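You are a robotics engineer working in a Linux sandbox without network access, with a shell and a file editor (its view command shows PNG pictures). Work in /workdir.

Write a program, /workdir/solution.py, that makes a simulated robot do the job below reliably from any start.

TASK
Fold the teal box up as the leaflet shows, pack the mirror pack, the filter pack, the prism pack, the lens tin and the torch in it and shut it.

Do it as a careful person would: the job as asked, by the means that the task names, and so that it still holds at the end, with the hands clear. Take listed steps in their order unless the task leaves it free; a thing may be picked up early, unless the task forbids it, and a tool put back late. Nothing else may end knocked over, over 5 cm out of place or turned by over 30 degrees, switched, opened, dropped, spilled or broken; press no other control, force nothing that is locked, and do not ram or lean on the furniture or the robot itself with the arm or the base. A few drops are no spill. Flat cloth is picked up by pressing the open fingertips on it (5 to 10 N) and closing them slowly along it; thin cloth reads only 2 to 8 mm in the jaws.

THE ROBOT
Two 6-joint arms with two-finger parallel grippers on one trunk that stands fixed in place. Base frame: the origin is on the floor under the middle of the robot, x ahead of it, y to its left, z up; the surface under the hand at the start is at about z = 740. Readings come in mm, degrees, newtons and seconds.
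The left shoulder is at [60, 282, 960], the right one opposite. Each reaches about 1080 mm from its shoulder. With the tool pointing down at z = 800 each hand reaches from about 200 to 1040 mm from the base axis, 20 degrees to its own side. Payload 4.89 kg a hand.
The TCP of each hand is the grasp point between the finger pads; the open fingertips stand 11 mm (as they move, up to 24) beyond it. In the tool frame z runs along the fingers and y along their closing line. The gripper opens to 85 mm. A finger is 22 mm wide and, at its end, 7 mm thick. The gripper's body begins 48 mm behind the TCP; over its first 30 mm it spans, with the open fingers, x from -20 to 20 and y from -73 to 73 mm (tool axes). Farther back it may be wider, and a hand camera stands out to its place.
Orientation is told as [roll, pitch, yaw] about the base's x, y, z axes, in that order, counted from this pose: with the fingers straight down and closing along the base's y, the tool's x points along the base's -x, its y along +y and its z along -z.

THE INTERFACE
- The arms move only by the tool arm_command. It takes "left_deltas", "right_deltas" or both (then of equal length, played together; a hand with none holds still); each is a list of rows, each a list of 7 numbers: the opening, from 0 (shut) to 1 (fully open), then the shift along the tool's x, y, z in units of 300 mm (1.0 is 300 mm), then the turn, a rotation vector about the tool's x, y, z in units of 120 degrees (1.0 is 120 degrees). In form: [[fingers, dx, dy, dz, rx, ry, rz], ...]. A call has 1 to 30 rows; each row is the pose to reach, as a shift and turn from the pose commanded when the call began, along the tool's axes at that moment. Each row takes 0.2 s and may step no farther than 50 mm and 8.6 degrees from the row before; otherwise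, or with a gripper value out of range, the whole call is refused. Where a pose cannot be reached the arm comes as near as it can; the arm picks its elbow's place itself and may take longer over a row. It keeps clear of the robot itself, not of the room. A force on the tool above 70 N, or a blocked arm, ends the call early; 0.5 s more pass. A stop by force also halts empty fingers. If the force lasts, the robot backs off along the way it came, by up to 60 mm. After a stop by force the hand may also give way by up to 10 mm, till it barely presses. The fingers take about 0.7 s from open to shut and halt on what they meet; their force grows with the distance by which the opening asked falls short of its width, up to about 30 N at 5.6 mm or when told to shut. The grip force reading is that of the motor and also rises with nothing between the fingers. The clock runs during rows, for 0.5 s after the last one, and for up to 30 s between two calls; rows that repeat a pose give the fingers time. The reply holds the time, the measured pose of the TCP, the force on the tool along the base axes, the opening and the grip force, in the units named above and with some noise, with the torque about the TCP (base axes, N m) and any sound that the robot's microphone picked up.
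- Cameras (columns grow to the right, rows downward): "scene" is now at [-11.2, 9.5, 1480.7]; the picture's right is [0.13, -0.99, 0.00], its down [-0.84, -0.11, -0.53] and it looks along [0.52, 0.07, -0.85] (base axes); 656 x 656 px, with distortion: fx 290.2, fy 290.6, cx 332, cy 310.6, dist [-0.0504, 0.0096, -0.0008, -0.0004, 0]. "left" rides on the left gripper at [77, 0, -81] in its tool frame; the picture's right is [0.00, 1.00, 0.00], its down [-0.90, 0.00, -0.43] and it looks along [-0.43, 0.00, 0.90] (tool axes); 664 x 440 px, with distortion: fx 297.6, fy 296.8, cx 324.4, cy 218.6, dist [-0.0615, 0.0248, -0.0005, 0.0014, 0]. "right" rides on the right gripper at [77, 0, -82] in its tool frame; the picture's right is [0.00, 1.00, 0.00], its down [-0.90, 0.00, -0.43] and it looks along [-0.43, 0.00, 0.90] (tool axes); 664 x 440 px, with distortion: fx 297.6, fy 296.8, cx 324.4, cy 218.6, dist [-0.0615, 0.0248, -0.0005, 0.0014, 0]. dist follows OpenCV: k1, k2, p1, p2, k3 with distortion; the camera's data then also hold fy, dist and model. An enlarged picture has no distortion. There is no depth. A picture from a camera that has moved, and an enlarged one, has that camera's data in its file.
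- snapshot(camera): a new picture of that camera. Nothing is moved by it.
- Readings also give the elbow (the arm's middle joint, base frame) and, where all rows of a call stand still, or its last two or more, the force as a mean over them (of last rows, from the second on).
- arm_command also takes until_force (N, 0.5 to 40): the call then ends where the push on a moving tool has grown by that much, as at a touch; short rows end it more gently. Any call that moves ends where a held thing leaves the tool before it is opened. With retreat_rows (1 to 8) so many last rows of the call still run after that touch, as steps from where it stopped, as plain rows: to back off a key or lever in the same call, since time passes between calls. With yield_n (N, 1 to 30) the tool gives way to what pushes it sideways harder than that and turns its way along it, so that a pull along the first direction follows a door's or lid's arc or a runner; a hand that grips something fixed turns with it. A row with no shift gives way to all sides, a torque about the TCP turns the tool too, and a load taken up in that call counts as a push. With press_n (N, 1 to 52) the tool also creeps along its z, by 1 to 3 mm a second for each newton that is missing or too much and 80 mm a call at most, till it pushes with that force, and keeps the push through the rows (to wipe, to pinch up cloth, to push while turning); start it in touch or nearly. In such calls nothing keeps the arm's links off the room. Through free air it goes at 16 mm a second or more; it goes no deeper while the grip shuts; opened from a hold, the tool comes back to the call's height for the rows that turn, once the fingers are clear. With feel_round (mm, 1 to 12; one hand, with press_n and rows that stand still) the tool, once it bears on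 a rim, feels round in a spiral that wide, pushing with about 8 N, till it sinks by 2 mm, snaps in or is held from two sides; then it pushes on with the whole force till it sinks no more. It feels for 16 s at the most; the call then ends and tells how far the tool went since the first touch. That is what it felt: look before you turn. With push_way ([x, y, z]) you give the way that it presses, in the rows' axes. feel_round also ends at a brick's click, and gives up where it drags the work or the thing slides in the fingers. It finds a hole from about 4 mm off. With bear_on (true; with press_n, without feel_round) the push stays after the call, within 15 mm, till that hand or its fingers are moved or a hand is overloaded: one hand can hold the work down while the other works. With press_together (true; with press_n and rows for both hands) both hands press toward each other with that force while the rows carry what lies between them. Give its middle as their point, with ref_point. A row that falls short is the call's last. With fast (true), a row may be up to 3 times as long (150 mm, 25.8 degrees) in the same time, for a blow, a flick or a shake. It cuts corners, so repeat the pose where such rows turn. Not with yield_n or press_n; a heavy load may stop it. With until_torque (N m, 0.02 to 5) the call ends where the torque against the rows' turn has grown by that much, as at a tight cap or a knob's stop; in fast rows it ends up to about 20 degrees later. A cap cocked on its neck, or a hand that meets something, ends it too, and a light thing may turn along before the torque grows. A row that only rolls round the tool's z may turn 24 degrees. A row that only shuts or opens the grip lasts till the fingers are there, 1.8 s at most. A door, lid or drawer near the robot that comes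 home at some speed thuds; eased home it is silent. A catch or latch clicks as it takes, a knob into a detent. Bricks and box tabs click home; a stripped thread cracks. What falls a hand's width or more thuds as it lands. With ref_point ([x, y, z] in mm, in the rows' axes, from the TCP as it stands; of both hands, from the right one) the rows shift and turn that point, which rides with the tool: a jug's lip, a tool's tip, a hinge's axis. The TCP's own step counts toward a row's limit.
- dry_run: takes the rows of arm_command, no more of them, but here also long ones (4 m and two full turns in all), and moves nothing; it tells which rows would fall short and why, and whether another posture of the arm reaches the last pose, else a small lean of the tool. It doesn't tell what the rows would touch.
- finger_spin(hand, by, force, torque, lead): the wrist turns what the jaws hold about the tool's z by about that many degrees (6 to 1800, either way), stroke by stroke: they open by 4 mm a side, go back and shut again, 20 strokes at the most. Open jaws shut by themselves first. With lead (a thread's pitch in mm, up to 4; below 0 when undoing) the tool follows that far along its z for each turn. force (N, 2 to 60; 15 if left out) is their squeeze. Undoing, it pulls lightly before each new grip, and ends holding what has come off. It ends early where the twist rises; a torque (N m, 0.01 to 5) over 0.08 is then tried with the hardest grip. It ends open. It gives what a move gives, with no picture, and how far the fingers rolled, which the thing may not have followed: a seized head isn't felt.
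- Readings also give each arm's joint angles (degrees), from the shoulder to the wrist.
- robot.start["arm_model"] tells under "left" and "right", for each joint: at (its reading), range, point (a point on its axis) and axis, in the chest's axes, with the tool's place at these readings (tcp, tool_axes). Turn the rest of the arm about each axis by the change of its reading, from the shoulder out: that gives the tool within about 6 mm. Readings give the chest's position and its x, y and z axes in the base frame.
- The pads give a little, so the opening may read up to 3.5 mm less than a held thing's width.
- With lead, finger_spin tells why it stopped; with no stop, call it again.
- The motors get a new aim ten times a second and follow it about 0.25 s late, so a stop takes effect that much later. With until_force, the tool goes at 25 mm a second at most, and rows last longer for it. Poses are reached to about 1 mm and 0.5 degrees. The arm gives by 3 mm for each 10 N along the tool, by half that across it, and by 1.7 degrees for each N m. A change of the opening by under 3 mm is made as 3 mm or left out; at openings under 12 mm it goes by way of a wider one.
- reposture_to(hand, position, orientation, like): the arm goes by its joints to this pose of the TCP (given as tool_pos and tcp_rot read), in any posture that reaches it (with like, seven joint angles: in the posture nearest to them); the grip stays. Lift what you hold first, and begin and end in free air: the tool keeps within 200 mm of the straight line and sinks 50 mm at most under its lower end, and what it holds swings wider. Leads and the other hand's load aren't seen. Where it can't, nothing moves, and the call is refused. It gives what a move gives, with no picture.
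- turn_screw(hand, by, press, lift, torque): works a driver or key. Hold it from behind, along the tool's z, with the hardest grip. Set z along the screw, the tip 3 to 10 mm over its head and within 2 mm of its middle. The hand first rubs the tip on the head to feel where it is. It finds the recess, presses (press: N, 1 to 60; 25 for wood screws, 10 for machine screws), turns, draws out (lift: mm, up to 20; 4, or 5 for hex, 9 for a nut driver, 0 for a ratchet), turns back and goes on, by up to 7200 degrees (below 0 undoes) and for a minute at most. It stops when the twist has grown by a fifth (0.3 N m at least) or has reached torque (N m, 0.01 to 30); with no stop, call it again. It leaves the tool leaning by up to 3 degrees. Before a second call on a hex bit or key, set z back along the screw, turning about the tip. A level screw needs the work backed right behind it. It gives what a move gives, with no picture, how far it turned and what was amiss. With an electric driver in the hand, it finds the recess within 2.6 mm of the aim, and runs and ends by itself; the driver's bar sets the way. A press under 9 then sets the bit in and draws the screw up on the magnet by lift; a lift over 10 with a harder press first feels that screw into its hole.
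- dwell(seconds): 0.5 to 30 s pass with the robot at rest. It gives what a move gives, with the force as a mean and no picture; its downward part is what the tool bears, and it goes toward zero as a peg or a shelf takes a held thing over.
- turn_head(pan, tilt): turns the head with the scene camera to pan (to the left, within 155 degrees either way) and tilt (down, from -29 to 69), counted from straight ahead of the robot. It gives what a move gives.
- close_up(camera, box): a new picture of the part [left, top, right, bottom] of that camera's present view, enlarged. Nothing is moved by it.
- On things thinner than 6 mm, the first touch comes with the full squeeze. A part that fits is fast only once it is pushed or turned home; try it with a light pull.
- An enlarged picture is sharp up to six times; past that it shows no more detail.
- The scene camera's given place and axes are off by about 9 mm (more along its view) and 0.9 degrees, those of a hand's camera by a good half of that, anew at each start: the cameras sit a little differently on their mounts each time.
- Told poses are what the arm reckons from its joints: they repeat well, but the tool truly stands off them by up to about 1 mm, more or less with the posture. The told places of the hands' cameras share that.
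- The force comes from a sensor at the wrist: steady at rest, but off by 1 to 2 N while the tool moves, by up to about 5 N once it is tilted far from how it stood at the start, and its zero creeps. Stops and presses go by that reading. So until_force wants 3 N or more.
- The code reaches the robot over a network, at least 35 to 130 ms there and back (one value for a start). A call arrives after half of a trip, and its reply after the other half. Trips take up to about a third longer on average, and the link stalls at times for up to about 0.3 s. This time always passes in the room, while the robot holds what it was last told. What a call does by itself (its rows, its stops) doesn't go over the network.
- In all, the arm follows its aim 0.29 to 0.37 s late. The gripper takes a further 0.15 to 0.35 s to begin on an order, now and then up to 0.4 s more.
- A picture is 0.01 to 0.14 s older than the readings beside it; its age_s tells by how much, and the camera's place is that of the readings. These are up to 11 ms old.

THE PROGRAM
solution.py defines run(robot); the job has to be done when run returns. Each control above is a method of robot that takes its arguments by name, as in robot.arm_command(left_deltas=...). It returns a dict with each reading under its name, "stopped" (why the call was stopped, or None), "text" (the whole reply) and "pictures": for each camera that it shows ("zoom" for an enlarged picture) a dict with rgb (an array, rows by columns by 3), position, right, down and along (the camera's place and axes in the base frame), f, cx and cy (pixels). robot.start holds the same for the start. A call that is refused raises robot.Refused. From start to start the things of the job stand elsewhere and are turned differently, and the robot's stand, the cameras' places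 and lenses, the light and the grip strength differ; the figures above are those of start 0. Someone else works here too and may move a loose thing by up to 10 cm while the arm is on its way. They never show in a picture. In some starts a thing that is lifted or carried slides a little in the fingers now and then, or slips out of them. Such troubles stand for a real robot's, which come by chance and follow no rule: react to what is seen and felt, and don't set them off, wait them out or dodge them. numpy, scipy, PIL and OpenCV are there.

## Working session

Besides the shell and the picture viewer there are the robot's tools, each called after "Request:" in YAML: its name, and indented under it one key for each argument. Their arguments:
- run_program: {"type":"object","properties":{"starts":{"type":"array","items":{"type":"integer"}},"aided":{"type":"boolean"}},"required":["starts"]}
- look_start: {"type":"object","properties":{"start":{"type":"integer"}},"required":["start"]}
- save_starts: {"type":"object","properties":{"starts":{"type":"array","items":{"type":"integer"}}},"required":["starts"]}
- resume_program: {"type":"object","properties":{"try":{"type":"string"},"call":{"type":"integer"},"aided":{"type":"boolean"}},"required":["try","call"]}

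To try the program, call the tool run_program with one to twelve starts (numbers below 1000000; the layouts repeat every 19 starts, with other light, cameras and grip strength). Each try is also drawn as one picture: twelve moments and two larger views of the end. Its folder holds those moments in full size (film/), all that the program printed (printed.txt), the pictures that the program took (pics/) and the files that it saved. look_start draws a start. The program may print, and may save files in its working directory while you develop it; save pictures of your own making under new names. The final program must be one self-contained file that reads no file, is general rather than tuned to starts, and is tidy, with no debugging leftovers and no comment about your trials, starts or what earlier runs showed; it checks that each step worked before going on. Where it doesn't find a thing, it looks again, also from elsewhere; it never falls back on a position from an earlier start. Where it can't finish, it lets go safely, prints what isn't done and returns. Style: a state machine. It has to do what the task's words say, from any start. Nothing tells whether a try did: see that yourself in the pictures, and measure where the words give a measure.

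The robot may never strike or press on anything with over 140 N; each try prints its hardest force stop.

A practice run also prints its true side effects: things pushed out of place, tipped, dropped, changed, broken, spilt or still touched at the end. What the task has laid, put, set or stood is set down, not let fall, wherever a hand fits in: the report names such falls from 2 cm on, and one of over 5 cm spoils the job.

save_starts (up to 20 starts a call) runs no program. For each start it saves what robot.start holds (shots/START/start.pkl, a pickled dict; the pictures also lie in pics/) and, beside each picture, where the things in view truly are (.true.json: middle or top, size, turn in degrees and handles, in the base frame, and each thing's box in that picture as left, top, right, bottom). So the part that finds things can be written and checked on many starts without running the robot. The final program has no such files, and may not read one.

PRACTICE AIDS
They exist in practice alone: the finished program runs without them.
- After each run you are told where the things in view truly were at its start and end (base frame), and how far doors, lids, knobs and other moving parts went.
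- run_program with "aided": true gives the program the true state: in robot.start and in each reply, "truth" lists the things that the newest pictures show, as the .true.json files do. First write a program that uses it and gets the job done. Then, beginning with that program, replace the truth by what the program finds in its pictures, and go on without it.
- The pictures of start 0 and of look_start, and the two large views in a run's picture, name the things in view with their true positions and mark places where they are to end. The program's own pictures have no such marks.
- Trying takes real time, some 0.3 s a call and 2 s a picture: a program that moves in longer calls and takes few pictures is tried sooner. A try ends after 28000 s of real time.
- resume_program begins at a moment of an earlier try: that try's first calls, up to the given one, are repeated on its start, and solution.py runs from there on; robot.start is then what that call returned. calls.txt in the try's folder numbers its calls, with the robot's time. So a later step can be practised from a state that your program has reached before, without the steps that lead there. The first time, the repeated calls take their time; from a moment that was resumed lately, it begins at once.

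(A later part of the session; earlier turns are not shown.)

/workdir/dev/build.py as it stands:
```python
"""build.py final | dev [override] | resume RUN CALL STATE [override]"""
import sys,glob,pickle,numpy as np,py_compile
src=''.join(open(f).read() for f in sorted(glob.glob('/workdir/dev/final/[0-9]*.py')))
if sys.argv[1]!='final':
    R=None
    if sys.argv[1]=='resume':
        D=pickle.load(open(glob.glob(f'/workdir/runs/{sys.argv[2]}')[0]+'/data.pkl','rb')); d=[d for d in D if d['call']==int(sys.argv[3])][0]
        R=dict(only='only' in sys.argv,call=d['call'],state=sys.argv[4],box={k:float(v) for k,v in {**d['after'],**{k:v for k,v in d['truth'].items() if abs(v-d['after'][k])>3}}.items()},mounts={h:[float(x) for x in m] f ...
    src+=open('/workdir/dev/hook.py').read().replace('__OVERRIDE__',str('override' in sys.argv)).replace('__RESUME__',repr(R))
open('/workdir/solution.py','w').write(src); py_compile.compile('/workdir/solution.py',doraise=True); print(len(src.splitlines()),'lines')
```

```bash
cd /workdir && python3 dev/build.py dev && cat dev/final/20_vision.py dev/final/30_goods.py
```

```text
1598 lines
# ---------------------------------------------------------------------------- seeing the box

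class View:
    """A picture with its camera; mount is the correction (shift, turn) of the camera's told pose."""

    def __init__(self, camera, picture, mount=np.zeros(6)):
        self.camera, self.picture = camera, picture
        self.rgb = np.asarray(picture["rgb"], np.float32)
        red, green, blue = cv2.split(cv2.GaussianBlur(self.rgb, (0, 0), 0.8))
        light = red + green + blue + 15
        self.green = 2 * green - red - blue
        self.teal = (((np.minimum(green, blue) - red) / light > 0.075) & (self.green / light > 0.09)
                     & (blue > 0.72 * green))
        self.wood = (red - blue) / light > 0.11
        self.dark = (light < 190) & ~self.teal
        self.set_mount(mount)

    def set_mount(self, mount):
        told = np.column_stack([self.picture[key] for key in ("right", "down", "along")])
        self.axes = told @ rotation(mount[3:])
        self.position = self.picture["position"] + told @ mount[:3]

    def project(self, points):
        lens = self.picture
        local = (points - self.position) @ self.axes
        x, y = (np.clip(local[..., k] / np.maximum(local[..., 2], 1.0), -1.8, 1.8) for k in (0, 1))
        k1, k2, p1, p2, k3 = lens.get("dist", np.zeros(5))
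        r2 = x * x + y * y
        gain = 1 + r2 * (k1 + r2 * (k2 + r2 * k3))
        x, y = (x * gain + 2 * p1 * x * y + p2 * (r2 + 2 * x * x),
                y * gain + 2 * p2 * x * y + p1 * (r2 + 2 * y * y))
        return np.stack([lens["f"] * x + lens["cx"], lens.get("fy", lens["f"]) * y + lens["cy"]], -1)

    def shows(self, pixels, margin=4):
        size = np.array(self.rgb.shape[1::-1])
        return ((pixels > margin) & (pixels < size - 1 - margin)).all(-1)


def sample(image, pixels):
    """An image's values at pixels of any shape; zero outside it."""
    grid = pixels.reshape(-1, pixels.shape[-2], 2).astype(np.float32)
    values = cv2.remap(np.asarray(image, np.float32), grid, None, cv2.INTER_LINEAR)
    return values.reshape(pixels.shape[:-1] + image.shape[2:])


def search_place(view, box, reach, swing):
    """The place, within a reach and swing of the box's, at which its shape covers most teal and least table."""
    evidence = cv2.GaussianBlur(view.teal.astype(np.float32) - view.wood, (0, 0), 1.0)
    shape = box.to_box(box.outline_points())
    middles = np.array([shape[EDGE_PANEL == k].mean(0) for k in range(len(PANELS))])[EDGE_PANEL]
    shape = (shape + 0.15 * (middles - shape))[::6]
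    step, turn_step = max(reach / 16, 8.0), 6.0
    while step > 1:
        offsets = np.arange(-reach, reach + 0.1, step)
        shifts = box.origin + np.array([(x, y, 0) for x in offsets for y in offsets])
        headings = box["heading"] + np.arange(-swing, swing + 0.1, turn_step)
        scores = np.array([sample(evidence, view.project(shifts[:, None] + shape @ turn(Z, h).T)).mean(1)
                           for h in headings])
        best = np.argwhere(scores >= scores.max() - 0.002)
        i, j = best[len(best) // 2]
        box = box.changed({"x": shifts[j, 0], "y": shifts[j, 1], "heading": wrap(headings[i])})
        reach, swing, step, turn_step = 1.5 * step, 1.5 * turn_step, step / 2, turn_step / 2
    return box, scores.max()


def meets_card(frames, eye, points, own, before):
    """Which rays from the eye through the points meet another panel, up to this far beyond the point."""
    rays = points - eye
    limit = 1 + before / np.linalg.norm(rays, axis=1)
    met = np.zeros(len(points), bool)
    for index, (panel, axes, shift) in enumerate(zip(PANELS.values(), *frames)):
        start, ways = (eye - shift) @ axes, rays @ axes
        reach = -start[2] / np.where(np.abs(ways[:, 2]) < 1e-6, 1e-6, ways[:, 2])
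        met |= (own != index) & (reach > 0) & (reach < limit) & contains(panel.outline, start + ways * reach[:, None])
    return met


# Points of panels and where a view shows them; the normals are a pixel long, and longer in close views.
Edges = namedtuple("Edges", "panel flat pixel normal")


def expected_edges(view, box, hinge="floor"):
    """Where the view should show the teal end, on the panels that hang on a hinge."""
    frames = box.frames()
    chosen = np.array([hangs_on(name, hinge) for name in PANELS])[EDGE_PANEL]
    panel, cut = EDGE_PANEL[chosen], EDGE_CUT[chosen]
    axes = frames[0][panel]
    middle = each_times(axes, EDGE_POINT[chosen]) + frames[1][panel]
    tangent, outward = each_times(axes, EDGE_TANGENT[chosen]), each_times(axes, EDGE_OUTWARD[chosen])
    to_eye = view.position - middle
    facing = (axes[:, :, 2] * to_eye).sum(1) / np.linalg.norm(to_eye, axis=1)
    face = np.sign(facing)[:, None] * CARD / 2
    point = middle + axes[:, :, 2] * face
    pixel = view.project(point)
    along = view.project(point + tangent) - pixel
    length = np.linalg.norm(along, axis=1)
    normal = along[:, ::-1] * (1, -1) / (length[:, None] + 1e-9)
    rim_in_view = (outward * to_eye).sum(1) > 0
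    beyond = point + 2.5 * outward - 2 * axes[:, :, 2] * face * rim_in_view[:, None]
    normal *= np.sign((normal * (view.project(beyond) - pixel)).sum(1))[:, None]
    rim = (normal * (view.project(middle - axes[:, :, 2] * face) - pixel)).sum(1)
    normal *= np.maximum(1, 300 / np.linalg.norm(to_eye, axis=1))[:, None]
    behind_finger = sample(view.dark, pixel[:, None] - normal[:, None] * vec(3, 6)[:, None]).min(1) > 0.5
    keep = (view.shows(pixel) & ~behind_finger & (length > 0.25) & (np.abs(facing) > 0.15)
            & ~meets_card(frames, view.position, point, panel, -0.5)
            & (cut & (rim > 1.0) | ~meets_card(frames, view.position, beyond, panel, 1000.0))
            & (cut | ~rim_in_view))
    return Edges(panel[keep], (EDGE_POINT[chosen] + Z * face)[keep], pixel[keep], normal[keep])


def find_edges(view, edges, reach):
    """For each expected edge, how far along its normal the teal ends, and how clearly (0 to 1)."""
    if not len(edges.pixel):
        return np.zeros(0), np.zeros(0)
    steps = np.arange(-reach - 2, reach + 2.1, 0.5)
    lines = edges.pixel[:, None] + edges.normal[:, None] * steps[:, None]
    tangent = edges.normal[:, None, ::-1] * (1, -1)
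    profile = np.mean([sample(view.green, lines + k * tangent) for k in (-1.5, 0, 1.5)], 0)
    drop = profile[:, :-4] - profile[:, 4:]
    inside = sample(view.teal, lines[:, :-8])
    clarity = np.clip(2.5 * drop[:, 2:-2] / (np.abs(profile[:, :-8]) + 15), 0, None) * inside
    peak = (drop[:, 2:-2] >= drop[:, 1:-3]) & (drop[:, 2:-2] > drop[:, 3:-1])
    offsets = steps[4:-4]
    merit = peak * np.minimum(clarity, 1) * (1 - 0.4 * (offsets / reach) ** 2)
    rows, best = np.arange(len(lines)), merit.argmax(1)
    before, at, after = (drop[rows, best + 2 + k] for k in (-1, 0, 1))
    fine = np.clip(0.25 * (after - before) / np.maximum(2 * at - before - after, 1e-3), -0.25, 0.25)
    return offsets[best] + fine, np.clip((merit[rows, best] - 0.2) / 0.5, 0, 1)


def agreement(views, box, hinge="floor", reach=2.0):
    """How clearly each expected edge of what hangs on a hinge is there."""
    return np.concatenate([find_edges(view, expected_edges(view, box, hinge), reach)[1] for view in views])


def stray_teal(view, box):
    """How many teal pixels lie outside the box's shape."""
    covered = np.zeros(view.teal.shape, np.uint8)
    pixels = view.project(box.outline_points()).astype(np.int32)
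    for index in range(len(PANELS)):
        cv2.fillConvexPoly(covered, cv2.convexHull(pixels[EDGE_PANEL == index]), 1)
    return (view.teal & (cv2.dilate(covered, np.ones((9, 9))) == 0)).sum()


def best_match(views, boxes, hinge="floor", reach=2.0):
    """Of several boxes, the one that has most of its edges in the views and leaves least teal unexplained."""
    return max(boxes, key=lambda box: (agreement(views, box, hinge, reach) - 0.4).sum()
               - sum(stray_teal(view, box) for view in views) / 100)


def fit(views, box, hinges=(), mounts=None, reaches=(16, 10, 6, 4, 2, 2)):
    """Fit the box's place and these creases to the edges in the views; given mounts are fitted too, in place."""
    names = PLACE + list(hinges)
    cameras = sorted({view.camera for view in views}) if mounts is not None else []
    first = np.array([box[name] for name in names] + [0.0] * 6 * len(cameras))
    spread = np.array([100.0] * 3 + [8.0] * len(hinges) + ([6.0] * 3 + [0.6] * 3) * len(cameras))
    values = np.concatenate([first[:len(names)]] + [mounts[camera] for camera in cameras])

    def apply(values):
        for camera, mount in zip(cameras, values[len(names):].reshape(-1, 6)):
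            mounts[camera] = mount
        for view in views if cameras else ():
            view.set_mount(mounts[view.camera])
        return box.changed(dict(zip(names, values)))

    def positions(values, found):
        axes, shifts = apply(values).frames()
        pixels = np.vstack([view.project(each_times(axes[edges.panel], edges.flat) + shifts[edges.panel])
                            for view, edges in zip(views, found)])
        normals = np.vstack([edges.normal for edges in found])
        return (pixels * normals).sum(1) / (normals ** 2).sum(1)

    for reach in reaches:
        found = [expected_edges(view, apply(values)) for view in views]
        offset, clarity = (np.concatenate(part) for part in
                           zip(*(find_edges(view, edges, reach) for view, edges in zip(views, found))))
        now = positions(values, found)
        slopes = np.column_stack([(positions(values + 0.05 * e, found) - now) / 0.05 for e in np.eye(len(values))])
        step = np.zeros(len(values))
        for scale in (reach, reach / 2, reach / 4, reach / 4):
            weight = clarity / (1 + ((offset - slopes @ step) / scale) ** 2)
            step = np.linalg.solve((slopes.T * weight) @ slopes + np.diag(spread ** -2.0),
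                                   (slopes.T * weight) @ offset + (first - values) / spread ** 2)
        values = values + step
    return apply(values)


def measure(views, box, expected):
    """The box as the views show it, where these creases were just to be bent to the expected angles."""
    hinges = list(expected)
    box = best_match(views, [fit(views, guess, hinges) for guess in (box.changed(expected), box)])
    for hinge in hinges:
        if (agreement(views, box, hinge) - 0.6).sum() < 0:
            guess = best_match(views, [box.changed({hinge: angle}) for angle in range(-20, 115, 3)], hinge, 4.0)
            box = best_match(views, [box, fit(views, guess, hinges, reaches=(6, 4, 2))])
    return box


def obstructed(views, points):
    """Which points of the table are in some view, and in none of them bare wood or card."""
    shown, bare = False, False
    for view in views:
        pixels = view.project(points)
        shown |= view.shows(pixels) & (sample(view.dark, pixels) < 0.5)
        bare |= sample(cv2.blur(np.float32(view.wood | view.teal), (5, 5)), pixels) > 0.5
    return shown & ~bare


# ---------------------------------------------------------------------------- seeing the goods

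TRAY = TABLE + 4

# A good's size, its colour (hue, spread of hue, least saturation; none for the tin) and its spot in the box.
Good = namedtuple("Good", "length width height colour spot")
GOODS = {
    "mirror pack": Good(55, 40, 18, (218, 17, 0.30), (52, 35)),
    "filter pack": Good(50, 36, 17, (53, 10, 0.35), (-43, 37)),
    "prism pack": Good(56, 26, 22, (135, 22, 0.20), (4, -4)),
    "lens tin": Good(46, 46, 19, None, (55, -33)),
    "torch": Good(62, 26, 18, (358, 14, 0.30), (-39, -40)),
}

# The middle of the face that a good rests on, the heading of its length and the good as it lies.
Sighting = namedtuple("Sighting", "middle heading good")
WAYS = np.column_stack(cos_sin(np.arange(0, 360, 10)))


def find_good(view, good, near, reach):
    """Where a good is, on the level and within reach of a point; None where the view doesn't show it."""
    on_its_side = good._replace(width=good.height, height=good.width)
    for good in (good, on_its_side) if good.colour else (good,):
        steps = np.arange(-reach - good.length, reach + good.length + 1.0)
        grid = np.stack(np.broadcast_arrays(near[0] + steps, near[1] + steps[:, None], near[2] + good.height), -1)
        picture = cv2.cvtColor(sample(view.rgb, view.project(grid)) / 255, cv2.COLOR_RGB2HSV)
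        found = find_pack(picture, good, view.position - grid[0, 0]) if good.colour else find_tin(picture, good)
        if found:
            return Sighting(grid[0, 0] + vec(found[0], found[1], -good.height), found[2], good)
    return None


def resting_point(view, sighting):
    """The point under a good, on the table where there is wood round it and else on the tray."""
    ring = sighting.middle + np.column_stack([WAYS, np.zeros(len(WAYS))]) * 0.6 * sighting.good.length
    return vec(*sighting.middle[:2], TABLE if sample(view.wood, view.project(ring)).mean() > 0.4 else TRAY)


def find_pack(picture, good, eye):
    """The coloured patch of a top view, if any, whose hull is that of the pack seen from the eye."""
    hue, spread, least = good.colour
    mask = (np.abs(wrap(picture[..., 0] - hue)) < spread) & (picture[..., 1] > least) & (picture[..., 2] > 0.12)
    mask = cv2.morphologyEx(mask.astype(np.uint8), cv2.MORPH_CLOSE, np.ones((3, 3)))
    mask = cv2.morphologyEx(mask, cv2.MORPH_OPEN, np.ones((3, 3)))
    corners = np.array(list(itertools.product((-0.5, 0.5), repeat=2))) * (good.length, good.width)

    def misfit(place, extent):
        top = place[:2] + corners @ turn(Z, place[2])[:2, :2].T
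        foot = top + (eye[:2] - top) * good.height / (eye[2] + good.height)
        error = (np.vstack([top, foot]) @ WAYS.T).max(0) - extent
        return error - 0.5 * error.mean()

    fits = []
    for contour in cv2.findContours(mask, cv2.RETR_EXTERNAL, cv2.CHAIN_APPROX_SIMPLE)[0]:
        hull = cv2.convexHull(contour)
        if 0.6 < cv2.contourArea(hull) / (good.length * good.width) < 2.5:
            extent = (hull[:, 0] @ WAYS.T).max(0)
            fits += [least_squares(misfit, [*hull[:, 0].mean(0), heading], args=(extent,))
                     for heading in (0, 45, 90, 135)]
    best = min(fits, key=lambda result: result.cost, default=None)
    return tuple(best.x) if best and np.sqrt(np.mean(best.fun ** 2)) < 2.5 else None


def rim_match(light, diameter):
    """For each point of a top view, how much of a rim runs round it."""
    slope = np.stack(np.gradient(light)[::-1], -1)
    rim = np.zeros_like(light)
    for x, y in WAYS:
        across = np.abs(slope @ np.float32([x, y])) - 1.5 * np.abs(slope @ np.float32([-y, x]))
        across = np.clip(across / 0.03, -0.3, 1)
        for radius in diameter / 2 - vec(0.5, 1.5, 2.5, 3.5):
            shift = np.float32([[1, 0, -radius * x], [0, 1, -radius * y]])
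            rim += cv2.warpAffine(across, shift, light.shape) / (4 * len(WAYS))
    return np.maximum(cv2.GaussianBlur(rim, (0, 0), 0.7), 0)


def label_match(light):
    """For each point of a top view, how well the ink round it agrees with the two lines on the tin's label."""
    ink = cv2.GaussianBlur(cv2.morphologyEx(light, cv2.MORPH_BLACKHAT, np.ones((9, 9))), (0, 0), 1.2)
    y, x = np.mgrid[-17:18, -17:18]
    disc = np.hypot(x, y) < 17.5
    mean, square = (cv2.filter2D(ink ** power, -1, disc / disc.sum()) for power in (1, 2))
    best = 0
    for c, s in WAYS[:len(WAYS) // 2]:
        lines = (np.abs(x * c + y * s) < 12.5) & (np.abs(np.abs(y * c - x * s) - 4.7) < 3)
        pattern = disc * (lines - lines[disc].mean()) / (lines[disc].std() * disc.sum())
        best = np.maximum(best, cv2.filter2D(ink, -1, pattern))
    return best / np.sqrt(np.abs(square - mean ** 2) + 1e-5)


def find_tin(picture, good):
    """The place in a top view, if any, where a rim runs all round a colourless, labelled lid."""
    light = cv2.GaussianBlur(np.log(picture[..., 2] + 0.05), (0, 0), 0.8)
    plain = cv2.blur(((picture[..., 1] < 0.3) & (picture[..., 2] > 0.15)).astype(np.float32), (29, 29))
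    score = rim_match(light, good.width) * label_match(light) * (plain > 0.7)
    row, column = np.unravel_index(score.argmax(), score.shape)
    return (column, row, None) if score.max() > 0.27 else None
```

Request:
run_program:
  starts: [136,137,138,139,140,141,142,143,144,145,146,147]
  aided: true

```text
start 136: the program ran to its end; ended at 1261 s after 569 calls; force stops 0; side effects: none; picture: runs/060_start136/film.png
truly, at the start (base frame, mm): teal box middle [400.0, 193.0, 741.0], turned -69.0 degrees; mirror pack middle [355.0, -195.0, 753.0], turned 122.0 degrees; teal box inside top [401.0, 194.0, 743.0], turned -69.0 degrees; filter pack middle [307.0, -119.0, 752.0], turned 122.0 degrees; prism pack middle [427.0, -150.0, 755.0], turned 122.0 degrees; lens tin middle [379.0, -74.0, 753.0], turned 122.0 degrees; torch middle [475.0, -67.0, 753.0], turned 122.0 degrees; blue cloth middle [611.0, -358.0, 766.0], its own corners [[733.0, -355.0, 745.0], [625.0, -395.0, 745.0], [490.0, -385.0, 764.0], [623.0, -365.0, 792.0]], 20% lying open; teal box right lid wing middle [650.0, 183.0, 741.0], turned to 0.0 degrees (shut 90.0, open 0.0); grey tray middle [635.0, -385.0, 752.0], turned -180.0 degrees; teal box lid flap middle [709.0, 314.0, 741.0], turned to 0.0 degrees (shut 90.0, open 0.0); teal box lid middle [611.0, 276.0, 741.0], turned to 0.0 degrees (shut 90.0, open 0.0); teal box right back ear middle [547.0, 132.0, 741.0], turned to 0.0 degrees (shut 90.0, open 0.0); teal box back wall middle [508.0, 236.0, 741.0], turned to -0.0 degrees (shut 90.0, open 0.0); teal box left lid wing middle [577.0, 371.0, 741.0], turned to 0.0 degrees (shut 90.0, open 0.0); teal box left back ear middle [467.0, 338.0, 741.0], turned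 to 0.0 degrees (shut 90.0, open 0.0)
truly, at the end (base frame, mm): teal box middle [437.0, 296.0, 741.0], turned -88.0 degrees; teal box inside top [439.0, 296.0, 743.0], turned -88.0 degrees; cream goods tray middle [403.0, -112.0, 746.0], turned 122.0 degrees; teal box left lid wing middle [437.0, 378.0, 771.0], turned to 87.8 degrees (shut 90.0, open 0.0); teal box left side middle [434.0, 382.0, 766.0], turned to 89.6 degrees (shut 90.0, open 0.0); orange t-shirt middle [645.0, 705.0, 746.0], its own corners (two of the hem, then the upper outer ends) [[811.0, 829.0, 742.0], [478.0, 829.0, 742.0], [576.0, 726.0, 745.0], [713.0, 722.0, 745.0]], the middle of its top edge [645.0, 805.0, 746.0], 49% lying open; teal box lid middle [443.0, 296.0, 789.0], turned to 91.0 degrees (shut 90.0, open 0.0); teal box right side middle [441.0, 209.0, 766.0], turned to 89.6 degrees (shut 90.0, open 0.0); teal box right lid wing middle [443.0, 213.0, 771.0], turned to 87.8 degrees (shut 90.0, open 0.0); teal box wall top middle [349.0, 292.0, 790.0], turned to 89.3 degrees (shut 90.0, open 0.0); teal box back wall middle [529.0, 299.0, 766.0], turned to 89.2 degrees (shut 90.0, open 0.0); teal box lid flap middle [356.0, 293.0, 769.0], turned to 89.0 degrees (shut 90.0, open 0.0); teal box inner wall middle [353.0, 292.0, 766.0], turned to 89.8 degrees (shut 90.0, open 0.0); teal box front wall middle [345.0, 292.0, 766.0], turned to 89.4 degrees (shut 90.0, open 0.0); blue cloth middle [611.0, -358.0, 766.0], its own corners [[733.0, -355.0, 745.0], [625.0, -395.0, 745.0], [490.0, -385.0, 764.0], [623.0, -365.0, 792.0]], 20% lying open; grey tray middle [635.0, -385.0, 752.0], turned -180.0 degrees
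truly, parts that move: teal box right lid wing turns from 90 (shut) to 0 (open) degrees: 0 at the start, 0 to 126.8 on the way, 87.8 at the end; teal box lid flap turns from 90 (shut) to 0 (open) degrees: 0 at the start, 0 to 124.2 on the way, 89 at the end; teal box lid turns from 90 (shut) to 0 (open) degrees: 0 at the start, -0.2 to 91 on the way, 91 at the end; teal box right back ear turns from 90 (shut) to 0 (open) degrees: 0 at the start, -27.9 to 143.6 on the way, 89.5 at the end; teal box back wall turns from 90 (shut) to 0 (open) degrees: -0 at the start, -0.3 to 90.3 on the way, 89.2 at the end; teal box left lid wing turns from 90 (shut) to 0 (open) degrees: 0 at the start, 0 to 128 on the way, 87.8 at the end; teal box left back ear turns from 90 (shut) to 0 (open) degrees: 0 at the start, -27.9 to 148.3 on the way, 89.5 at the end; teal box right front ear turns from 90 (shut) to 0 (open) degrees: -0 at the start, -27.9 to 135.5 on the way, 89.6 at the end
 The box is packed and shut.

start 137: the program ran to its end; ended at 1205 s after 534 calls; force stops 0; side effects: none; picture: runs/060_start137/film.png
truly, at the start (base frame, mm): teal box middle [391.0, 214.0, 741.0], turned -69.0 degrees; mirror pack middle [332.0, -196.0, 753.0], turned 121.0 degrees; teal box inside top [392.0, 214.0, 743.0], turned -69.0 degrees; filter pack middle [285.0, -119.0, 752.0], turned 121.0 degrees; prism pack middle [404.0, -151.0, 755.0], turned 121.0 degrees; lens tin middle [358.0, -75.0, 753.0], turned 121.0 degrees; torch middle [454.0, -69.0, 753.0], turned 121.0 degrees; teal box right lid wing middle [641.0, 204.0, 741.0], turned to 0.0 degrees (shut 90.0, open 0.0); teal box lid flap middle [700.0, 335.0, 741.0], turned to 0.0 degrees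 (shut 90.0, open 0.0); teal box lid middle [601.0, 296.0, 741.0], turned to 0.0 degrees (shut 90.0, open 0.0); blue cloth middle [611.0, -359.0, 766.0], its own corners [[733.0, -355.0, 745.0], [625.0, -395.0, 745.0], [490.0, -385.0, 764.0], [623.0, -365.0, 792.0]], 20% lying open; teal box right back ear middle [538.0, 153.0, 741.0], turned to 0.0 degrees (shut 90.0, open 0.0); grey tray middle [635.0, -385.0, 752.0], turned 180.0 degrees; teal box back wall middle [499.0, 256.0, 741.0], turned to -0.0 degrees (shut 90.0, open 0.0); teal box left lid wing middle [568.0, 391.0, 741.0], turned to 0.0 degrees (shut 90.0, open 0.0); kit box leaflet middle [885.0, -165.0, 873.0], turned -90.0 degrees
truly, at the end (base frame, mm): teal box middle [437.0, 294.0, 741.0], turned -90.0 degrees; teal box inside top [439.0, 294.0, 743.0], turned -90.0 degrees; cream goods tray middle [381.0, -113.0, 746.0], turned 121.0 degrees; teal box left lid wing middle [439.0, 377.0, 771.0], turned to 87.8 degrees (shut 90.0, open 0.0); teal box left side middle [437.0, 381.0, 766.0], turned to 89.6 degrees (shut 90.0, open 0.0); orange t-shirt middle [645.0, 705.0, 746.0], its own corners (two of the hem, then the upper outer ends) [[811.0, 829.0, 742.0], [479.0, 829.0, 742.0], [576.0, 726.0, 745.0], [714.0, 721.0, 745.0]], the middle of its top edge [645.0, 805.0, 746.0], 49% lying open; teal box lid middle [443.0, 294.0, 789.0], turned to 90.9 degrees (shut 90.0, open 0.0); teal box right side middle [438.0, 207.0, 766.0], turned to 89.2 degrees (shut 90.0, open 0.0); teal box right lid wing middle [440.0, 211.0, 771.0], turned to 87.7 degrees (shut 90.0, open 0.0); teal box wall top middle [349.0, 294.0, 789.0], turned to 90.8 degrees (shut 90.0, open 0.0); teal box back wall middle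 [529.0, 295.0, 766.0], turned to 89.2 degrees (shut 90.0, open 0.0); teal box lid flap middle [356.0, 294.0, 769.0], turned to 89.1 degrees (shut 90.0, open 0.0); teal box inner wall middle [352.0, 294.0, 766.0], turned to 88.4 degrees (shut 90.0, open 0.0); teal box front wall middle [345.0, 293.0, 766.0], turned to 89.4 degrees (shut 90.0, open 0.0); blue cloth middle [611.0, -359.0, 766.0], its own corners [[733.0, -355.0, 745.0], [625.0, -395.0, 745.0], [490.0, -385.0, 764.0], [623.0, -365.0, 792.0]], 20% lying open; grey tray middle [635.0, -385.0, 752.0], turned 180.0 degrees
truly, parts that move: teal box right lid wing turns from 90 (shut) to 0 (open) degrees: 0 at the start, 0 to 126.7 on the way, 87.7 at the end; teal box lid flap turns from 90 (shut) to 0 (open) degrees: 0 at the start, 0 to 124.8 on the way, 89.1 at the end; teal box lid turns from 90 (shut) to 0 (open) degrees: 0 at the start, -0.2 to 90.9 on the way, 90.9 at the end; teal box right back ear turns from 90 (shut) to 0 (open) degrees: 0 at the start, -25.2 to 147.6 on the way, 89.5 at the end; teal box back wall turns from 90 (shut) to 0 (open) degrees: -0 at the start, -0 to 90.5 on the way, 89.2 at the end; teal box left lid wing turns from 90 (shut) to 0 (open) degrees: 0 at the start, 0 to 128.3 on the way, 87.8 at the end; teal box right front ear turns from 90 (shut) to 0 (open) degrees: -0 at the start, -25.2 to 139.2 on the way, 89.6 at the end; teal box right side turns from 90 (shut) to 0 (open) degrees: 0 at the start, 0 to 145.2 on the way, 89.2 at the end
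 The box is packed and shut.

start 138: the program ran to its end; ended at 1229 s after 541 calls; force stops 0; side effects: none; picture: runs/060_start138/film.png
truly, at the start (base frame, mm): teal box middle [512.0, 309.0, 741.0], turned -51.0 degrees; mirror pack middle [486.0, 62.0, 753.0], turned -20.0 degrees; teal box inside top [513.0, 310.0, 743.0], turned -51.0 degrees; filter pack middle [571.0, 32.0, 752.0], turned -20.0 degrees; prism pack middle [458.0, -18.0, 755.0], turned -20.0 degrees; lens tin middle [543.0, -49.0, 753.0], turned -20.0 degrees; torch middle [472.0, -113.0, 753.0], turned -20.0 degrees; cream goods tray middle [500.0, -33.0, 746.0], turned -20.0 degrees; teal box left lid wing middle [626.0, 532.0, 741.0], turned to 0.0 degrees (shut 90.0, open 0.0); teal box lid middle [687.0, 452.0, 741.0], turned to 0.0 degrees (shut 90.0, open 0.0); teal box left back ear middle [531.0, 467.0, 741.0], turned to 0.0 degrees (shut 90.0, open 0.0); teal box back wall middle [601.0, 382.0, 741.0], turned to -0.0 degrees (shut 90.0, open 0.0); teal box lid flap middle [769.0, 519.0, 741.0], turned to 0.0 degrees (shut 90.0, open 0.0); teal box right lid wing middle [753.0, 376.0, 741.0], turned to 0.0 degrees (shut 90.0, open 0.0); teal box right back ear middle [671.0, 296.0, 741.0], turned to 0.0 degrees (shut 90.0, open 0.0); teal box left side middle [442.0, 394.0, 741.0], turned to 0.0 degrees (shut 90.0, open 0.0)
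truly, at the end (base frame, mm): teal box middle [438.0, 296.0, 741.0], turned -88.0 degrees; teal box inside top [439.0, 296.0, 743.0], turned -88.0 degrees; cream goods tray middle [500.0, -34.0, 746.0], turned -20.0 degrees; teal box left lid wing middle [438.0, 379.0, 771.0], turned to 87.7 degrees (shut 90.0, open 0.0); teal box left side middle [435.0, 382.0, 766.0], turned to 89.4 degrees (shut 90.0, open 0.0); teal box lid middle [444.0, 296.0, 790.0], turned to 91.2 degrees (shut 90.0, open 0.0); teal box right side middle [440.0, 209.0, 766.0], turned to 89.2 degrees (shut 90.0, open 0.0); teal box right lid wing middle [443.0, 213.0, 771.0], turned to 87.7 degrees (shut 90.0, open 0.0); teal box wall top middle [349.0, 293.0, 790.0], turned to 89.8 degrees (shut 90.0, open 0.0); teal box back wall middle [530.0, 298.0, 766.0], turned to 88.7 degrees (shut 90.0, open 0.0); teal box lid flap middle [357.0, 294.0, 770.0], turned to 88.6 degrees (shut 90.0, open 0.0); teal box inner wall middle [353.0, 293.0, 766.0], turned to 89.3 degrees (shut 90.0, open 0.0); teal box front wall middle [346.0, 293.0, 766.0], turned to 89.4 degrees (shut 90.0, open 0.0); orange t-shirt middle [745.0, 755.0, 746.0], its own corners (two of the hem, then the upper outer ends) [[911.0, 879.0, 742.0], [579.0, 879.0, 742.0], [676.0, 776.0, 745.0], [814.0, 771.0, 745.0]], the middle of its top edge [745.0, 855.0, 746.0], 49% lying open; blue cloth middle [711.0, -309.0, 766.0], its own corners [[833.0, -305.0, 745.0], [725.0, -345.0, 745.0], [590.0, -335.0, 764.0], [723.0, -315.0, 792.0]], 20% lying open
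truly, parts that move: teal box left lid wing turns from 90 (shut) to 0 (open) degrees: 0 at the start, 0 to 127.9 on the way, 87.7 at the end; teal box lid turns from 90 (shut) to 0 (open) degrees: 0 at the start, -0.2 to 91.2 on the way, 91.2 at the end; teal box left back ear turns from 90 (shut) to 0 (open) degrees: 0 at the start, -27.9 to 144.6 on the way, 89.5 at the end; teal box back wall turns from 90 (shut) to 0 (open) degrees: -0 at the start, -0.1 to 90.1 on the way, 88.7 at the end; teal box lid flap turns from 90 (shut) to 0 (open) degrees: 0 at the start, 0 to 122.7 on the way, 88.6 at the end; teal box right lid wing turns from 90 (shut) to 0 (open) degrees: 0 at the start, 0 to 126.7 on the way, 87.7 at the end; teal box right back ear turns from 90 (shut) to 0 (open) degrees: 0 at the start, -26.9 to 144.8 on the way, 89.5 at the end; teal box left side turns from 90 (shut) to 0 (open) degrees: 0 at the start, 0 to 146.6 on the way, 89.4 at the end
 The box is packed and shut.

start 139: the program ran to its end; ended at 1194 s after 530 calls; force stops 0; side effects: none; picture: runs/060_start139/film.png
truly, at the start (base frame, mm): teal box middle [495.0, 92.0, 741.0], turned -50.0 degrees; mirror pack middle [482.0, -207.0, 753.0], turned -92.0 degrees; teal box inside top [496.0, 93.0, 743.0], turned -50.0 degrees; filter pack middle [479.0, -297.0, 752.0], turned -92.0 degrees; prism pack middle [397.0, -203.0, 755.0], turned -92.0 degrees; lens tin middle [394.0, -293.0, 753.0], turned -92.0 degrees; torch middle [310.0, -245.0, 753.0], turned -92.0 degrees; blue cloth middle [611.0, -459.0, 766.0], its own corners [[733.0, -455.0, 745.0], [625.0, -495.0, 745.0], [490.0, -485.0, 764.0], [623.0, -465.0, 792.0]], 20% lying open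; grey tray middle [635.0, -485.0, 752.0], turned 180.0 degrees; teal box right side middle [566.0, 7.0, 741.0], turned to 0.0 degrees (shut 90.0, open 0.0); teal box back wall middle [583.0, 167.0, 741.0], turned to -0.0 degrees (shut 90.0, open 0.0); teal box right back ear middle [654.0, 82.0, 741.0], turned to 0.0 degrees (shut 90.0, open 0.0); teal box front wall middle [406.0, 17.0, 741.0], turned to -0.0 degrees (shut 90.0, open 0.0); teal box right front ear middle [476.0, -68.0, 741.0], turned to -0.0 degrees (shut 90.0, open 0.0); teal box left side middle [423.0, 177.0, 741.0], turned to 0.0 degrees (shut 90.0, open 0.0); teal box left back ear middle [511.0, 251.0, 741.0], turned to 0.0 degrees (shut 90.0, open 0.0)
truly, at the end (base frame, mm): teal box middle [437.0, 292.0, 741.0], turned -87.0 degrees; teal box inside top [438.0, 292.0, 743.0], turned -87.0 degrees; teal box left lid wing middle [436.0, 375.0, 771.0], turned to 87.7 degrees (shut 90.0, open 0.0); teal box left side middle [433.0, 379.0, 766.0], turned to 89.4 degrees (shut 90.0, open 0.0); cream goods tray middle [395.0, -248.0, 746.0], turned -92.0 degrees; orange t-shirt middle [645.0, 605.0, 746.0], its own corners (two of the hem, then the upper outer ends) [[811.0, 729.0, 742.0], [479.0, 729.0, 742.0], [576.0, 626.0, 745.0], [714.0, 621.0, 745.0]], the middle of its top edge [645.0, 705.0, 746.0], 49% lying open; teal box lid middle [443.0, 293.0, 789.0], turned to 92.2 degrees (shut 90.0, open 0.0); teal box right side middle [441.0, 206.0, 766.0], turned to 89.3 degrees (shut 90.0, open 0.0); teal box right lid wing middle [444.0, 210.0, 771.0], turned to 87.7 degrees (shut 90.0, open 0.0); teal box back wall middle [529.0, 297.0, 766.0], turned to 87.9 degrees (shut 90.0, open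 0.0); teal box wall top middle [348.0, 288.0, 789.0], turned to 91.5 degrees (shut 90.0, open 0.0); teal box lid flap middle [356.0, 289.0, 770.0], turned to 87.6 degrees (shut 90.0, open 0.0); teal box inner wall middle [352.0, 288.0, 766.0], turned to 87.7 degrees (shut 90.0, open 0.0); teal box front wall middle [345.0, 288.0, 766.0], turned to 89.4 degrees (shut 90.0, open 0.0)
truly, parts that move: teal box right side turns from 90 (shut) to 0 (open) degrees: 0 at the start, 0 to 146 on the way, 89.3 at the end; teal box back wall turns from 90 (shut) to 0 (open) degrees: -0 at the start, -0.3 to 90.3 on the way, 87.9 at the end; teal box right back ear turns from 90 (shut) to 0 (open) degrees: 0 at the start, -27.4 to 145 on the way, 89.4 at the end; teal box front wall turns from 90 (shut) to 0 (open) degrees: -0 at the start, -0 to 91.2 on the way, 89.4 at the end; teal box right front ear turns from 90 (shut) to 0 (open) degrees: -0 at the start, -27.5 to 136.5 on the way, 89.6 at the end; teal box left side turns from 90 (shut) to 0 (open) degrees: 0 at the start, 0 to 146.5 on the way, 89.4 at the end; teal box left back ear turns from 90 (shut) to 0 (open) degrees: 0 at the start, -27.9 to 144.5 on the way, 89.4 at the end; teal box inner wall turns from 90 (shut) to 0 (open) degrees: 0 at the start, 0 to 108.5 on the way, 87.7 at the end
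 The box is packed and shut.

start 140: the program ran to its end; ended at 1278 s after 566 calls; force stops 0; side effects: none; picture: runs/060_start140/film.png
truly, at the start (base frame, mm): teal box middle [420.0, 222.0, 741.0], turned -47.0 degrees; mirror pack middle [482.0, -100.0, 753.0], turned -93.0 degrees; teal box inside top [421.0, 223.0, 743.0], turned -47.0 degrees; filter pack middle [478.0, -190.0, 752.0], turned -93.0 degrees; prism pack middle [397.0, -96.0, 755.0], turned -93.0 degrees; lens tin middle [393.0, -186.0, 753.0], turned -93.0 degrees; torch middle [310.0, -137.0, 753.0], turned -93.0 degrees; blue cloth middle [611.0, -359.0, 766.0], its own corners [[733.0, -355.0, 745.0], [625.0, -395.0, 745.0], [490.0, -385.0, 764.0], [623.0, -365.0, 792.0]], 20% lying open; teal box right side middle [495.0, 141.0, 741.0], turned to 0.0 degrees (shut 90.0, open 0.0); grey tray middle [635.0, -385.0, 752.0], turned 180.0 degrees; teal box right back ear middle [580.0, 220.0, 741.0], turned to 0.0 degrees (shut 90.0, open 0.0); teal box right front ear middle [409.0, 61.0, 741.0], turned to -0.0 degrees (shut 90.0, open 0.0); teal box back wall middle [505.0, 301.0, 741.0], turned to -0.0 degrees (shut 90.0, open 0.0); cream goods tray middle [395.0, -141.0, 746.0], turned -93.0 degrees; teal box right lid wing middle [657.0, 305.0, 741.0], turned to 0.0 degrees (shut 90.0, open 0.0); teal box front wall middle [335.0, 143.0, 741.0], turned to -0.0 degrees (shut 90.0, open 0.0)
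truly, at the end (base frame, mm): teal box middle [437.0, 296.0, 741.0], turned -90.0 degrees; teal box inside top [438.0, 296.0, 743.0], turned -90.0 degrees; cream goods tray middle [395.0, -141.0, 746.0], turned -93.0 degrees; teal box left lid wing middle [440.0, 378.0, 771.0], turned to 87.7 degrees (shut 90.0, open 0.0); teal box left side middle [437.0, 382.0, 766.0], turned to 89.4 degrees (shut 90.0, open 0.0); orange t-shirt middle [645.0, 705.0, 746.0], its own corners (two of the hem, then the upper outer ends) [[811.0, 829.0, 742.0], [479.0, 829.0, 742.0], [576.0, 726.0, 745.0], [714.0, 721.0, 745.0]], the middle of its top edge [645.0, 805.0, 746.0], 49% lying open; teal box lid middle [443.0, 296.0, 789.0], turned to 91.4 degrees (shut 90.0, open 0.0); teal box right side middle [437.0, 209.0, 766.0], turned to 89.2 degrees (shut 90.0, open 0.0); teal box right lid wing middle [440.0, 213.0, 771.0], turned to 87.7 degrees (shut 90.0, open 0.0); teal box wall top middle [348.0, 296.0, 789.0], turned to 90.6 degrees (shut 90.0, open 0.0); teal box back wall middle [529.0, 296.0, 766.0], turned to 88.7 degrees (shut 90.0, open 0.0); teal box lid flap middle [356.0, 296.0, 770.0], turned to 88.5 degrees (shut 90.0, open 0.0); teal box inner wall middle [352.0, 296.0, 766.0], turned to 88.5 degrees (shut 90.0, open 0.0); teal box front wall middle [345.0, 296.0, 766.0], turned to 89.4 degrees (shut 90.0, open 0.0); blue cloth middle [611.0, -359.0, 766.0], its own corners [[733.0, -355.0, 745.0], [625.0, -395.0, 745.0], [490.0, -385.0, 764.0], [623.0, -365.0, 792.0]], 20% lying open; grey tray middle [635.0, -385.0, 752.0], turned 180.0 degrees
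truly, parts that move: teal box right side turns from 90 (shut) to 0 (open) degrees: 0 at the start, 0 to 146 on the way, 89.2 at the end; teal box right back ear turns from 90 (shut) to 0 (open) degrees: 0 at the start, -27.5 to 147.1 on the way, 89.5 at the end; teal box right front ear turns from 90 (shut) to 0 (open) degrees: -0 at the start, -27.5 to 136.5 on the way, 89.6 at the end; teal box back wall turns from 90 (shut) to 0 (open) degrees: -0 at the start, -0.2 to 90 on the way, 88.7 at the end; teal box right lid wing turns from 90 (shut) to 0 (open) degrees: 0 at the start, 0 to 127 on the way, 87.7 at the end; teal box front wall turns from 90 (shut) to 0 (open) degrees: -0 at the start, -0 to 91.2 on the way, 89.4 at the end; teal box inner wall turns from 90 (shut) to 0 (open) degrees: 0 at the start, 0 to 108.9 on the way, 88.5 at the end; teal box wall top turns from 90 (shut) to 0 (open) degrees: -0 at the start, -0 to 96.8 on the way, 90.6 at the end
 The box is packed and shut.

start 141: the program ran to its end; ended at 1255 s after 540 calls; force stops 0; side effects: none; picture: runs/060_start141/film.png
truly, at the start (base frame, mm): teal box middle [535.0, 177.0, 741.0], turned -83.0 degrees; mirror pack middle [479.0, -131.0, 753.0], turned -92.0 degrees; teal box inside top [537.0, 178.0, 743.0], turned -83.0 degrees; filter pack middle [476.0, -221.0, 752.0], turned -92.0 degrees; prism pack middle [394.0, -128.0, 755.0], turned -92.0 degrees; lens tin middle [391.0, -217.0, 753.0], turned -92.0 degrees; torch middle [308.0, -169.0, 753.0], turned -92.0 degrees; blue cloth middle [611.0, -408.0, 766.0], its own corners [[733.0, -405.0, 745.0], [625.0, -445.0, 745.0], [490.0, -435.0, 764.0], [623.0, -415.0, 792.0]], 20% lying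 open; grey tray middle [635.0, -435.0, 752.0], turned -180.0 degrees; teal box right side middle [548.0, 68.0, 741.0], turned to 0.0 degrees (shut 90.0, open 0.0); teal box back wall middle [650.0, 191.0, 741.0], turned to -0.0 degrees (shut 90.0, open 0.0); teal box right back ear middle [663.0, 82.0, 741.0], turned to 0.0 degrees (shut 90.0, open 0.0); teal box front wall middle [420.0, 163.0, 741.0], turned to -0.0 degrees (shut 90.0, open 0.0); teal box right front ear middle [432.0, 54.0, 741.0], turned to -0.0 degrees (shut 90.0, open 0.0); kit box leaflet middle [887.0, -206.0, 873.0], turned -90.0 degrees; teal box wall top middle [393.0, 160.0, 741.0], turned to -0.0 degrees (shut 90.0, open 0.0)
truly, at the end (base frame, mm): teal box middle [437.0, 293.0, 741.0], turned -91.0 degrees; teal box inside top [438.0, 293.0, 743.0], turned -91.0 degrees; cream goods tray middle [393.0, -173.0, 746.0], turned -92.0 degrees; teal box left lid wing middle [441.0, 375.0, 770.0], turned to 87.8 degrees (shut 90.0, open 0.0); teal box left side middle [438.0, 379.0, 766.0], turned to 89.7 degrees (shut 90.0, open 0.0); orange t-shirt middle [645.0, 655.0, 746.0], its own corners (two of the hem, then the upper outer ends) [[811.0, 779.0, 742.0], [478.0, 779.0, 742.0], [576.0, 676.0, 745.0], [713.0, 672.0, 745.0]], the middle of its top edge [645.0, 755.0, 746.0], 49% lying open; teal box lid middle [442.0, 293.0, 789.0], turned to 91.1 degrees (shut 90.0, open 0.0); teal box right side middle [435.0, 206.0, 766.0], turned to 89.4 degrees (shut 90.0, open 0.0); teal box right lid wing middle [438.0, 210.0, 770.0], turned to 87.7 degrees (shut 90.0, open 0.0); teal box wall top middle [348.0, 294.0, 789.0], turned to 91.7 degrees (shut 90.0, open 0.0); teal box lid flap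 middle [356.0, 294.0, 769.0], turned to 88.9 degrees (shut 90.0, open 0.0); teal box back wall middle [529.0, 291.0, 766.0], turned to 89.1 degrees (shut 90.0, open 0.0); teal box inner wall middle [352.0, 294.0, 766.0], turned to 87.5 degrees (shut 90.0, open 0.0); teal box front wall middle [345.0, 294.0, 766.0], turned to 89.4 degrees (shut 90.0, open 0.0); blue cloth middle [611.0, -408.0, 766.0], its own corners [[733.0, -405.0, 745.0], [625.0, -445.0, 745.0], [490.0, -435.0, 764.0], [623.0, -415.0, 792.0]], 20% lying open
truly, parts that move: teal box right side turns from 90 (shut) to 0 (open) degrees: 0 at the start, 0 to 145.1 on the way, 89.4 at the end; teal box back wall turns from 90 (shut) to 0 (open) degrees: -0 at the start, -0.2 to 90.5 on the way, 89.1 at the end; teal box right back ear turns from 90 (shut) to 0 (open) degrees: 0 at the start, -25 to 147 on the way, 89.5 at the end; teal box front wall turns from 90 (shut) to 0 (open) degrees: -0 at the start, -0 to 91.3 on the way, 89.4 at the end; teal box right front ear turns from 90 (shut) to 0 (open) degrees: -0 at the start, -25 to 137.2 on the way, 89.6 at the end; teal box wall top turns from 90 (shut) to 0 (open) degrees: -0 at the start, -0 to 97.5 on the way, 91.7 at the end; teal box left side turns from 90 (shut) to 0 (open) degrees: 0 at the start, 0 to 146.7 on the way, 89.7 at the end; teal box left back ear turns from 90 (shut) to 0 (open) degrees: 0 at the start, -27.9 to 142.9 on the way, 89.5 at the end
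 The box is packed and shut.

start 142: the program ran to its end; ended at 1382 s after 635 calls; force stops 0; side effects: none; picture: runs/060_start142/film.png
truly, at the start (base frame, mm): teal box middle [570.0, 220.0, 741.0], turned -83.0 degrees; mirror pack middle [539.0, -159.0, 753.0], turned -96.0 degrees; teal box inside top [572.0, 221.0, 743.0], turned -83.0 degrees; filter pack middle [529.0, -249.0, 752.0], turned -96.0 degrees; prism pack middle [454.0, -151.0, 755.0], turned -96.0 degrees; lens tin middle [445.0, -240.0, 753.0], turned -96.0 degrees; torch middle [365.0, -187.0, 753.0], turned -96.0 degrees; blue cloth middle [661.0, -409.0, 766.0], its own corners [[783.0, -405.0, 745.0], [675.0, -445.0, 745.0], [540.0, -435.0, 764.0], [673.0, -415.0, 792.0]], 20% lying open; teal box front wall middle [455.0, 205.0, 741.0], turned to -0.0 degrees (shut 90.0, open 0.0); teal box wall top middle [428.0, 202.0, 741.0], turned to -0.0 degrees (shut 90.0, open 0.0); grey tray middle [685.0, -435.0, 752.0], turned 180.0 degrees; teal box right side middle [584.0, 111.0, 741.0], turned to 0.0 degrees (shut 90.0, open 0.0); teal box right front ear middle [468.0, 96.0, 741.0], turned to -0.0 degrees (shut 90.0, open 0.0); teal box inner wall middle [401.0, 198.0, 741.0], turned to 0.0 degrees (shut 90.0, open 0.0); teal box left side middle [556.0, 330.0, 741.0], turned to 0.0 degrees (shut 90.0, open 0.0); teal box left front ear middle [439.0, 315.0, 741.0], turned to -0.0 degrees (shut 90.0, open 0.0)
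truly, at the end (base frame, mm): teal box middle [438.0, 296.0, 741.0], turned -88.0 degrees; teal box inside top [440.0, 296.0, 743.0], turned -88.0 degrees; cream goods tray middle [449.0, -195.0, 746.0], turned -96.0 degrees; teal box left lid wing middle [438.0, 379.0, 771.0], turned to 87.7 degrees (shut 90.0, open 0.0); teal box left side middle [435.0, 382.0, 766.0], turned to 89.4 degrees (shut 90.0, open 0.0); teal box lid middle [444.0, 296.0, 789.0], turned to 91.1 degrees (shut 90.0, open 0.0); teal box right side middle [441.0, 209.0, 766.0], turned to 89.2 degrees (shut 90.0, open 0.0); teal box right lid wing middle [443.0, 213.0, 771.0], turned to 87.7 degrees (shut 90.0, open 0.0); orange t-shirt middle [695.0, 655.0, 746.0], its own corners (two of the hem, then the upper outer ends) [[861.0, 779.0, 742.0], [529.0, 779.0, 742.0], [626.0, 676.0, 745.0], [764.0, 671.0, 745.0]], the middle of its top edge [695.0, 755.0, 746.0], 49% lying open; teal box wall top middle [350.0, 293.0, 789.0], turned to 90.7 degrees (shut 90.0, open 0.0); teal box back wall middle [530.0, 298.0, 766.0], turned to 89.0 degrees (shut 90.0, open 0.0); teal box lid flap middle [357.0, 293.0, 770.0], turned to 88.9 degrees (shut 90.0, open 0.0); teal box inner wall middle [353.0, 293.0, 766.0], turned to 88.5 degrees (shut 90.0, open 0.0); teal box front wall middle [346.0, 293.0, 766.0], turned to 89.4 degrees (shut 90.0, open 0.0)
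truly, parts that move: teal box front wall turns from 90 (shut) to 0 (open) degrees: -0 at the start, -0 to 90.9 on the way, 89.4 at the end; teal box wall top turns from 90 (shut) to 0 (open) degrees: -0 at the start, -0 to 98.1 on the way, 90.7 at the end; teal box right side turns from 90 (shut) to 0 (open) degrees: 0 at the start, 0 to 145.9 on the way, 89.2 at the end; teal box right front ear turns from 90 (shut) to 0 (open) degrees: -0 at the start, -27.3 to 138 on the way, 89.6 at the end; teal box inner wall turns from 90 (shut) to 0 (open) degrees: 0 at the start, 0 to 109.1 on the way, 88.5 at the end; teal box left side turns from 90 (shut) to 0 (open) degrees: 0 at the start, 0 to 146.1 on the way, 89.4 at the end; teal box left front ear turns from 90 (shut) to 0 (open) degrees: -0 at the start, -27.9 to 138 on the way, 89.6 at the end; teal box back wall turns from 90 (shut) to 0 (open) degrees: -0 at the start, -0.1 to 90 on the way, 89 at the end
 The box is packed and shut.

start 143: the program ran to its end; ended at 1202 s after 534 calls; force stops 0; side effects: none; picture: runs/060_start143/film.png
truly, at the start (base frame, mm): teal box middle [405.0, 253.0, 741.0], turned -77.0 degrees; mirror pack middle [489.0, 39.0, 753.0], turned -89.0 degrees; teal box inside top [407.0, 253.0, 743.0], turned -77.0 degrees; filter pack middle [489.0, -51.0, 752.0], turned -89.0 degrees; prism pack middle [404.0, 38.0, 755.0], turned -89.0 degrees; lens tin middle [404.0, -52.0, 753.0], turned -89.0 degrees; torch middle [319.0, -8.0, 753.0], turned -89.0 degrees; teal box left lid wing middle [606.0, 403.0, 741.0], turned to 0.0 degrees (shut 90.0, open 0.0); teal box left back ear middle [492.0, 386.0, 741.0], turned to 0.0 degrees (shut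 90.0, open 0.0); teal box lid middle [625.0, 304.0, 741.0], turned to 0.0 degrees (shut 90.0, open 0.0); teal box back wall middle [518.0, 279.0, 741.0], turned to -0.0 degrees (shut 90.0, open 0.0); teal box lid flap middle [729.0, 328.0, 741.0], turned to 0.0 degrees (shut 90.0, open 0.0); teal box right lid wing middle [651.0, 206.0, 741.0], turned to 0.0 degrees (shut 90.0, open 0.0); teal box left side middle [380.0, 361.0, 741.0], turned to 0.0 degrees (shut 90.0, open 0.0); teal box right back ear middle [542.0, 171.0, 741.0], turned to 0.0 degrees (shut 90.0, open 0.0); blue cloth middle [661.0, -309.0, 766.0], its own corners [[783.0, -305.0, 745.0], [675.0, -345.0, 745.0], [540.0, -335.0, 764.0], [673.0, -315.0, 792.0]], 20% lying open
truly, at the end (base frame, mm): teal box middle [436.0, 292.0, 741.0], turned -89.0 degrees; teal box inside top [438.0, 292.0, 743.0], turned -89.0 degrees; cream goods tray middle [404.0, -7.0, 746.0], turned -89.0 degrees; teal box left lid wing middle [438.0, 375.0, 770.0], turned to 87.7 degrees (shut 90.0, open 0.0); teal box left side middle [435.0, 379.0, 766.0], turned to 89.5 degrees (shut 90.0, open 0.0); teal box lid middle [442.0, 292.0, 789.0], turned to 91.6 degrees (shut 90.0, open 0.0); teal box right side middle [438.0, 205.0, 766.0], turned to 89.3 degrees (shut 90.0, open 0.0); teal box right lid wing middle [441.0, 209.0, 770.0], turned to 87.7 degrees (shut 90.0, open 0.0); teal box wall top middle [348.0, 291.0, 789.0], turned to 91.3 degrees (shut 90.0, open 0.0); teal box back wall middle [529.0, 294.0, 766.0], turned to 88.7 degrees (shut 90.0, open 0.0); teal box lid flap middle [356.0, 291.0, 769.0], turned to 88.3 degrees (shut 90.0, open 0.0); teal box inner wall middle [352.0, 291.0, 766.0], turned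 to 87.8 degrees (shut 90.0, open 0.0); teal box front wall middle [345.0, 291.0, 766.0], turned to 89.4 degrees (shut 90.0, open 0.0); orange t-shirt middle [695.0, 755.0, 746.0], its own corners (two of the hem, then the upper outer ends) [[861.0, 879.0, 742.0], [529.0, 879.0, 742.0], [626.0, 776.0, 745.0], [764.0, 771.0, 745.0]], the middle of its top edge [695.0, 855.0, 746.0], 49% lying open; blue cloth middle [661.0, -309.0, 766.0], its own corners [[783.0, -305.0, 745.0], [675.0, -345.0, 745.0], [540.0, -335.0, 764.0], [673.0, -315.0, 792.0]], 20% lying open; grey tray middle [685.0, -335.0, 752.0], turned 180.0 degrees
truly, parts that move: teal box left lid wing turns from 90 (shut) to 0 (open) degrees: 0 at the start, 0 to 128.6 on the way, 87.7 at the end; teal box left back ear turns from 90 (shut) to 0 (open) degrees: 0 at the start, -28.3 to 145 on the way, 89.5 at the end; teal box lid turns from 90 (shut) to 0 (open) degrees: 0 at the start, -0.2 to 91.6 on the way, 91.6 at the end; teal box back wall turns from 90 (shut) to 0 (open) degrees: -0 at the start, -0.3 to 90 on the way, 88.7 at the end; teal box lid flap turns from 90 (shut) to 0 (open) degrees: 0 at the start, 0 to 122.8 on the way, 88.3 at the end; teal box right lid wing turns from 90 (shut) to 0 (open) degrees: 0 at the start, 0 to 127 on the way, 87.7 at the end; teal box left side turns from 90 (shut) to 0 (open) degrees: 0 at the start, 0 to 146.8 on the way, 89.5 at the end; teal box right back ear turns from 90 (shut) to 0 (open) degrees: 0 at the start, -25.1 to 145 on the way, 89.5 at the end
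 The box is packed and shut.

start 144: the program ran to its end; ended at 1213 s after 542 calls; force stops 0; side effects: none; picture: runs/060_start144/film.png
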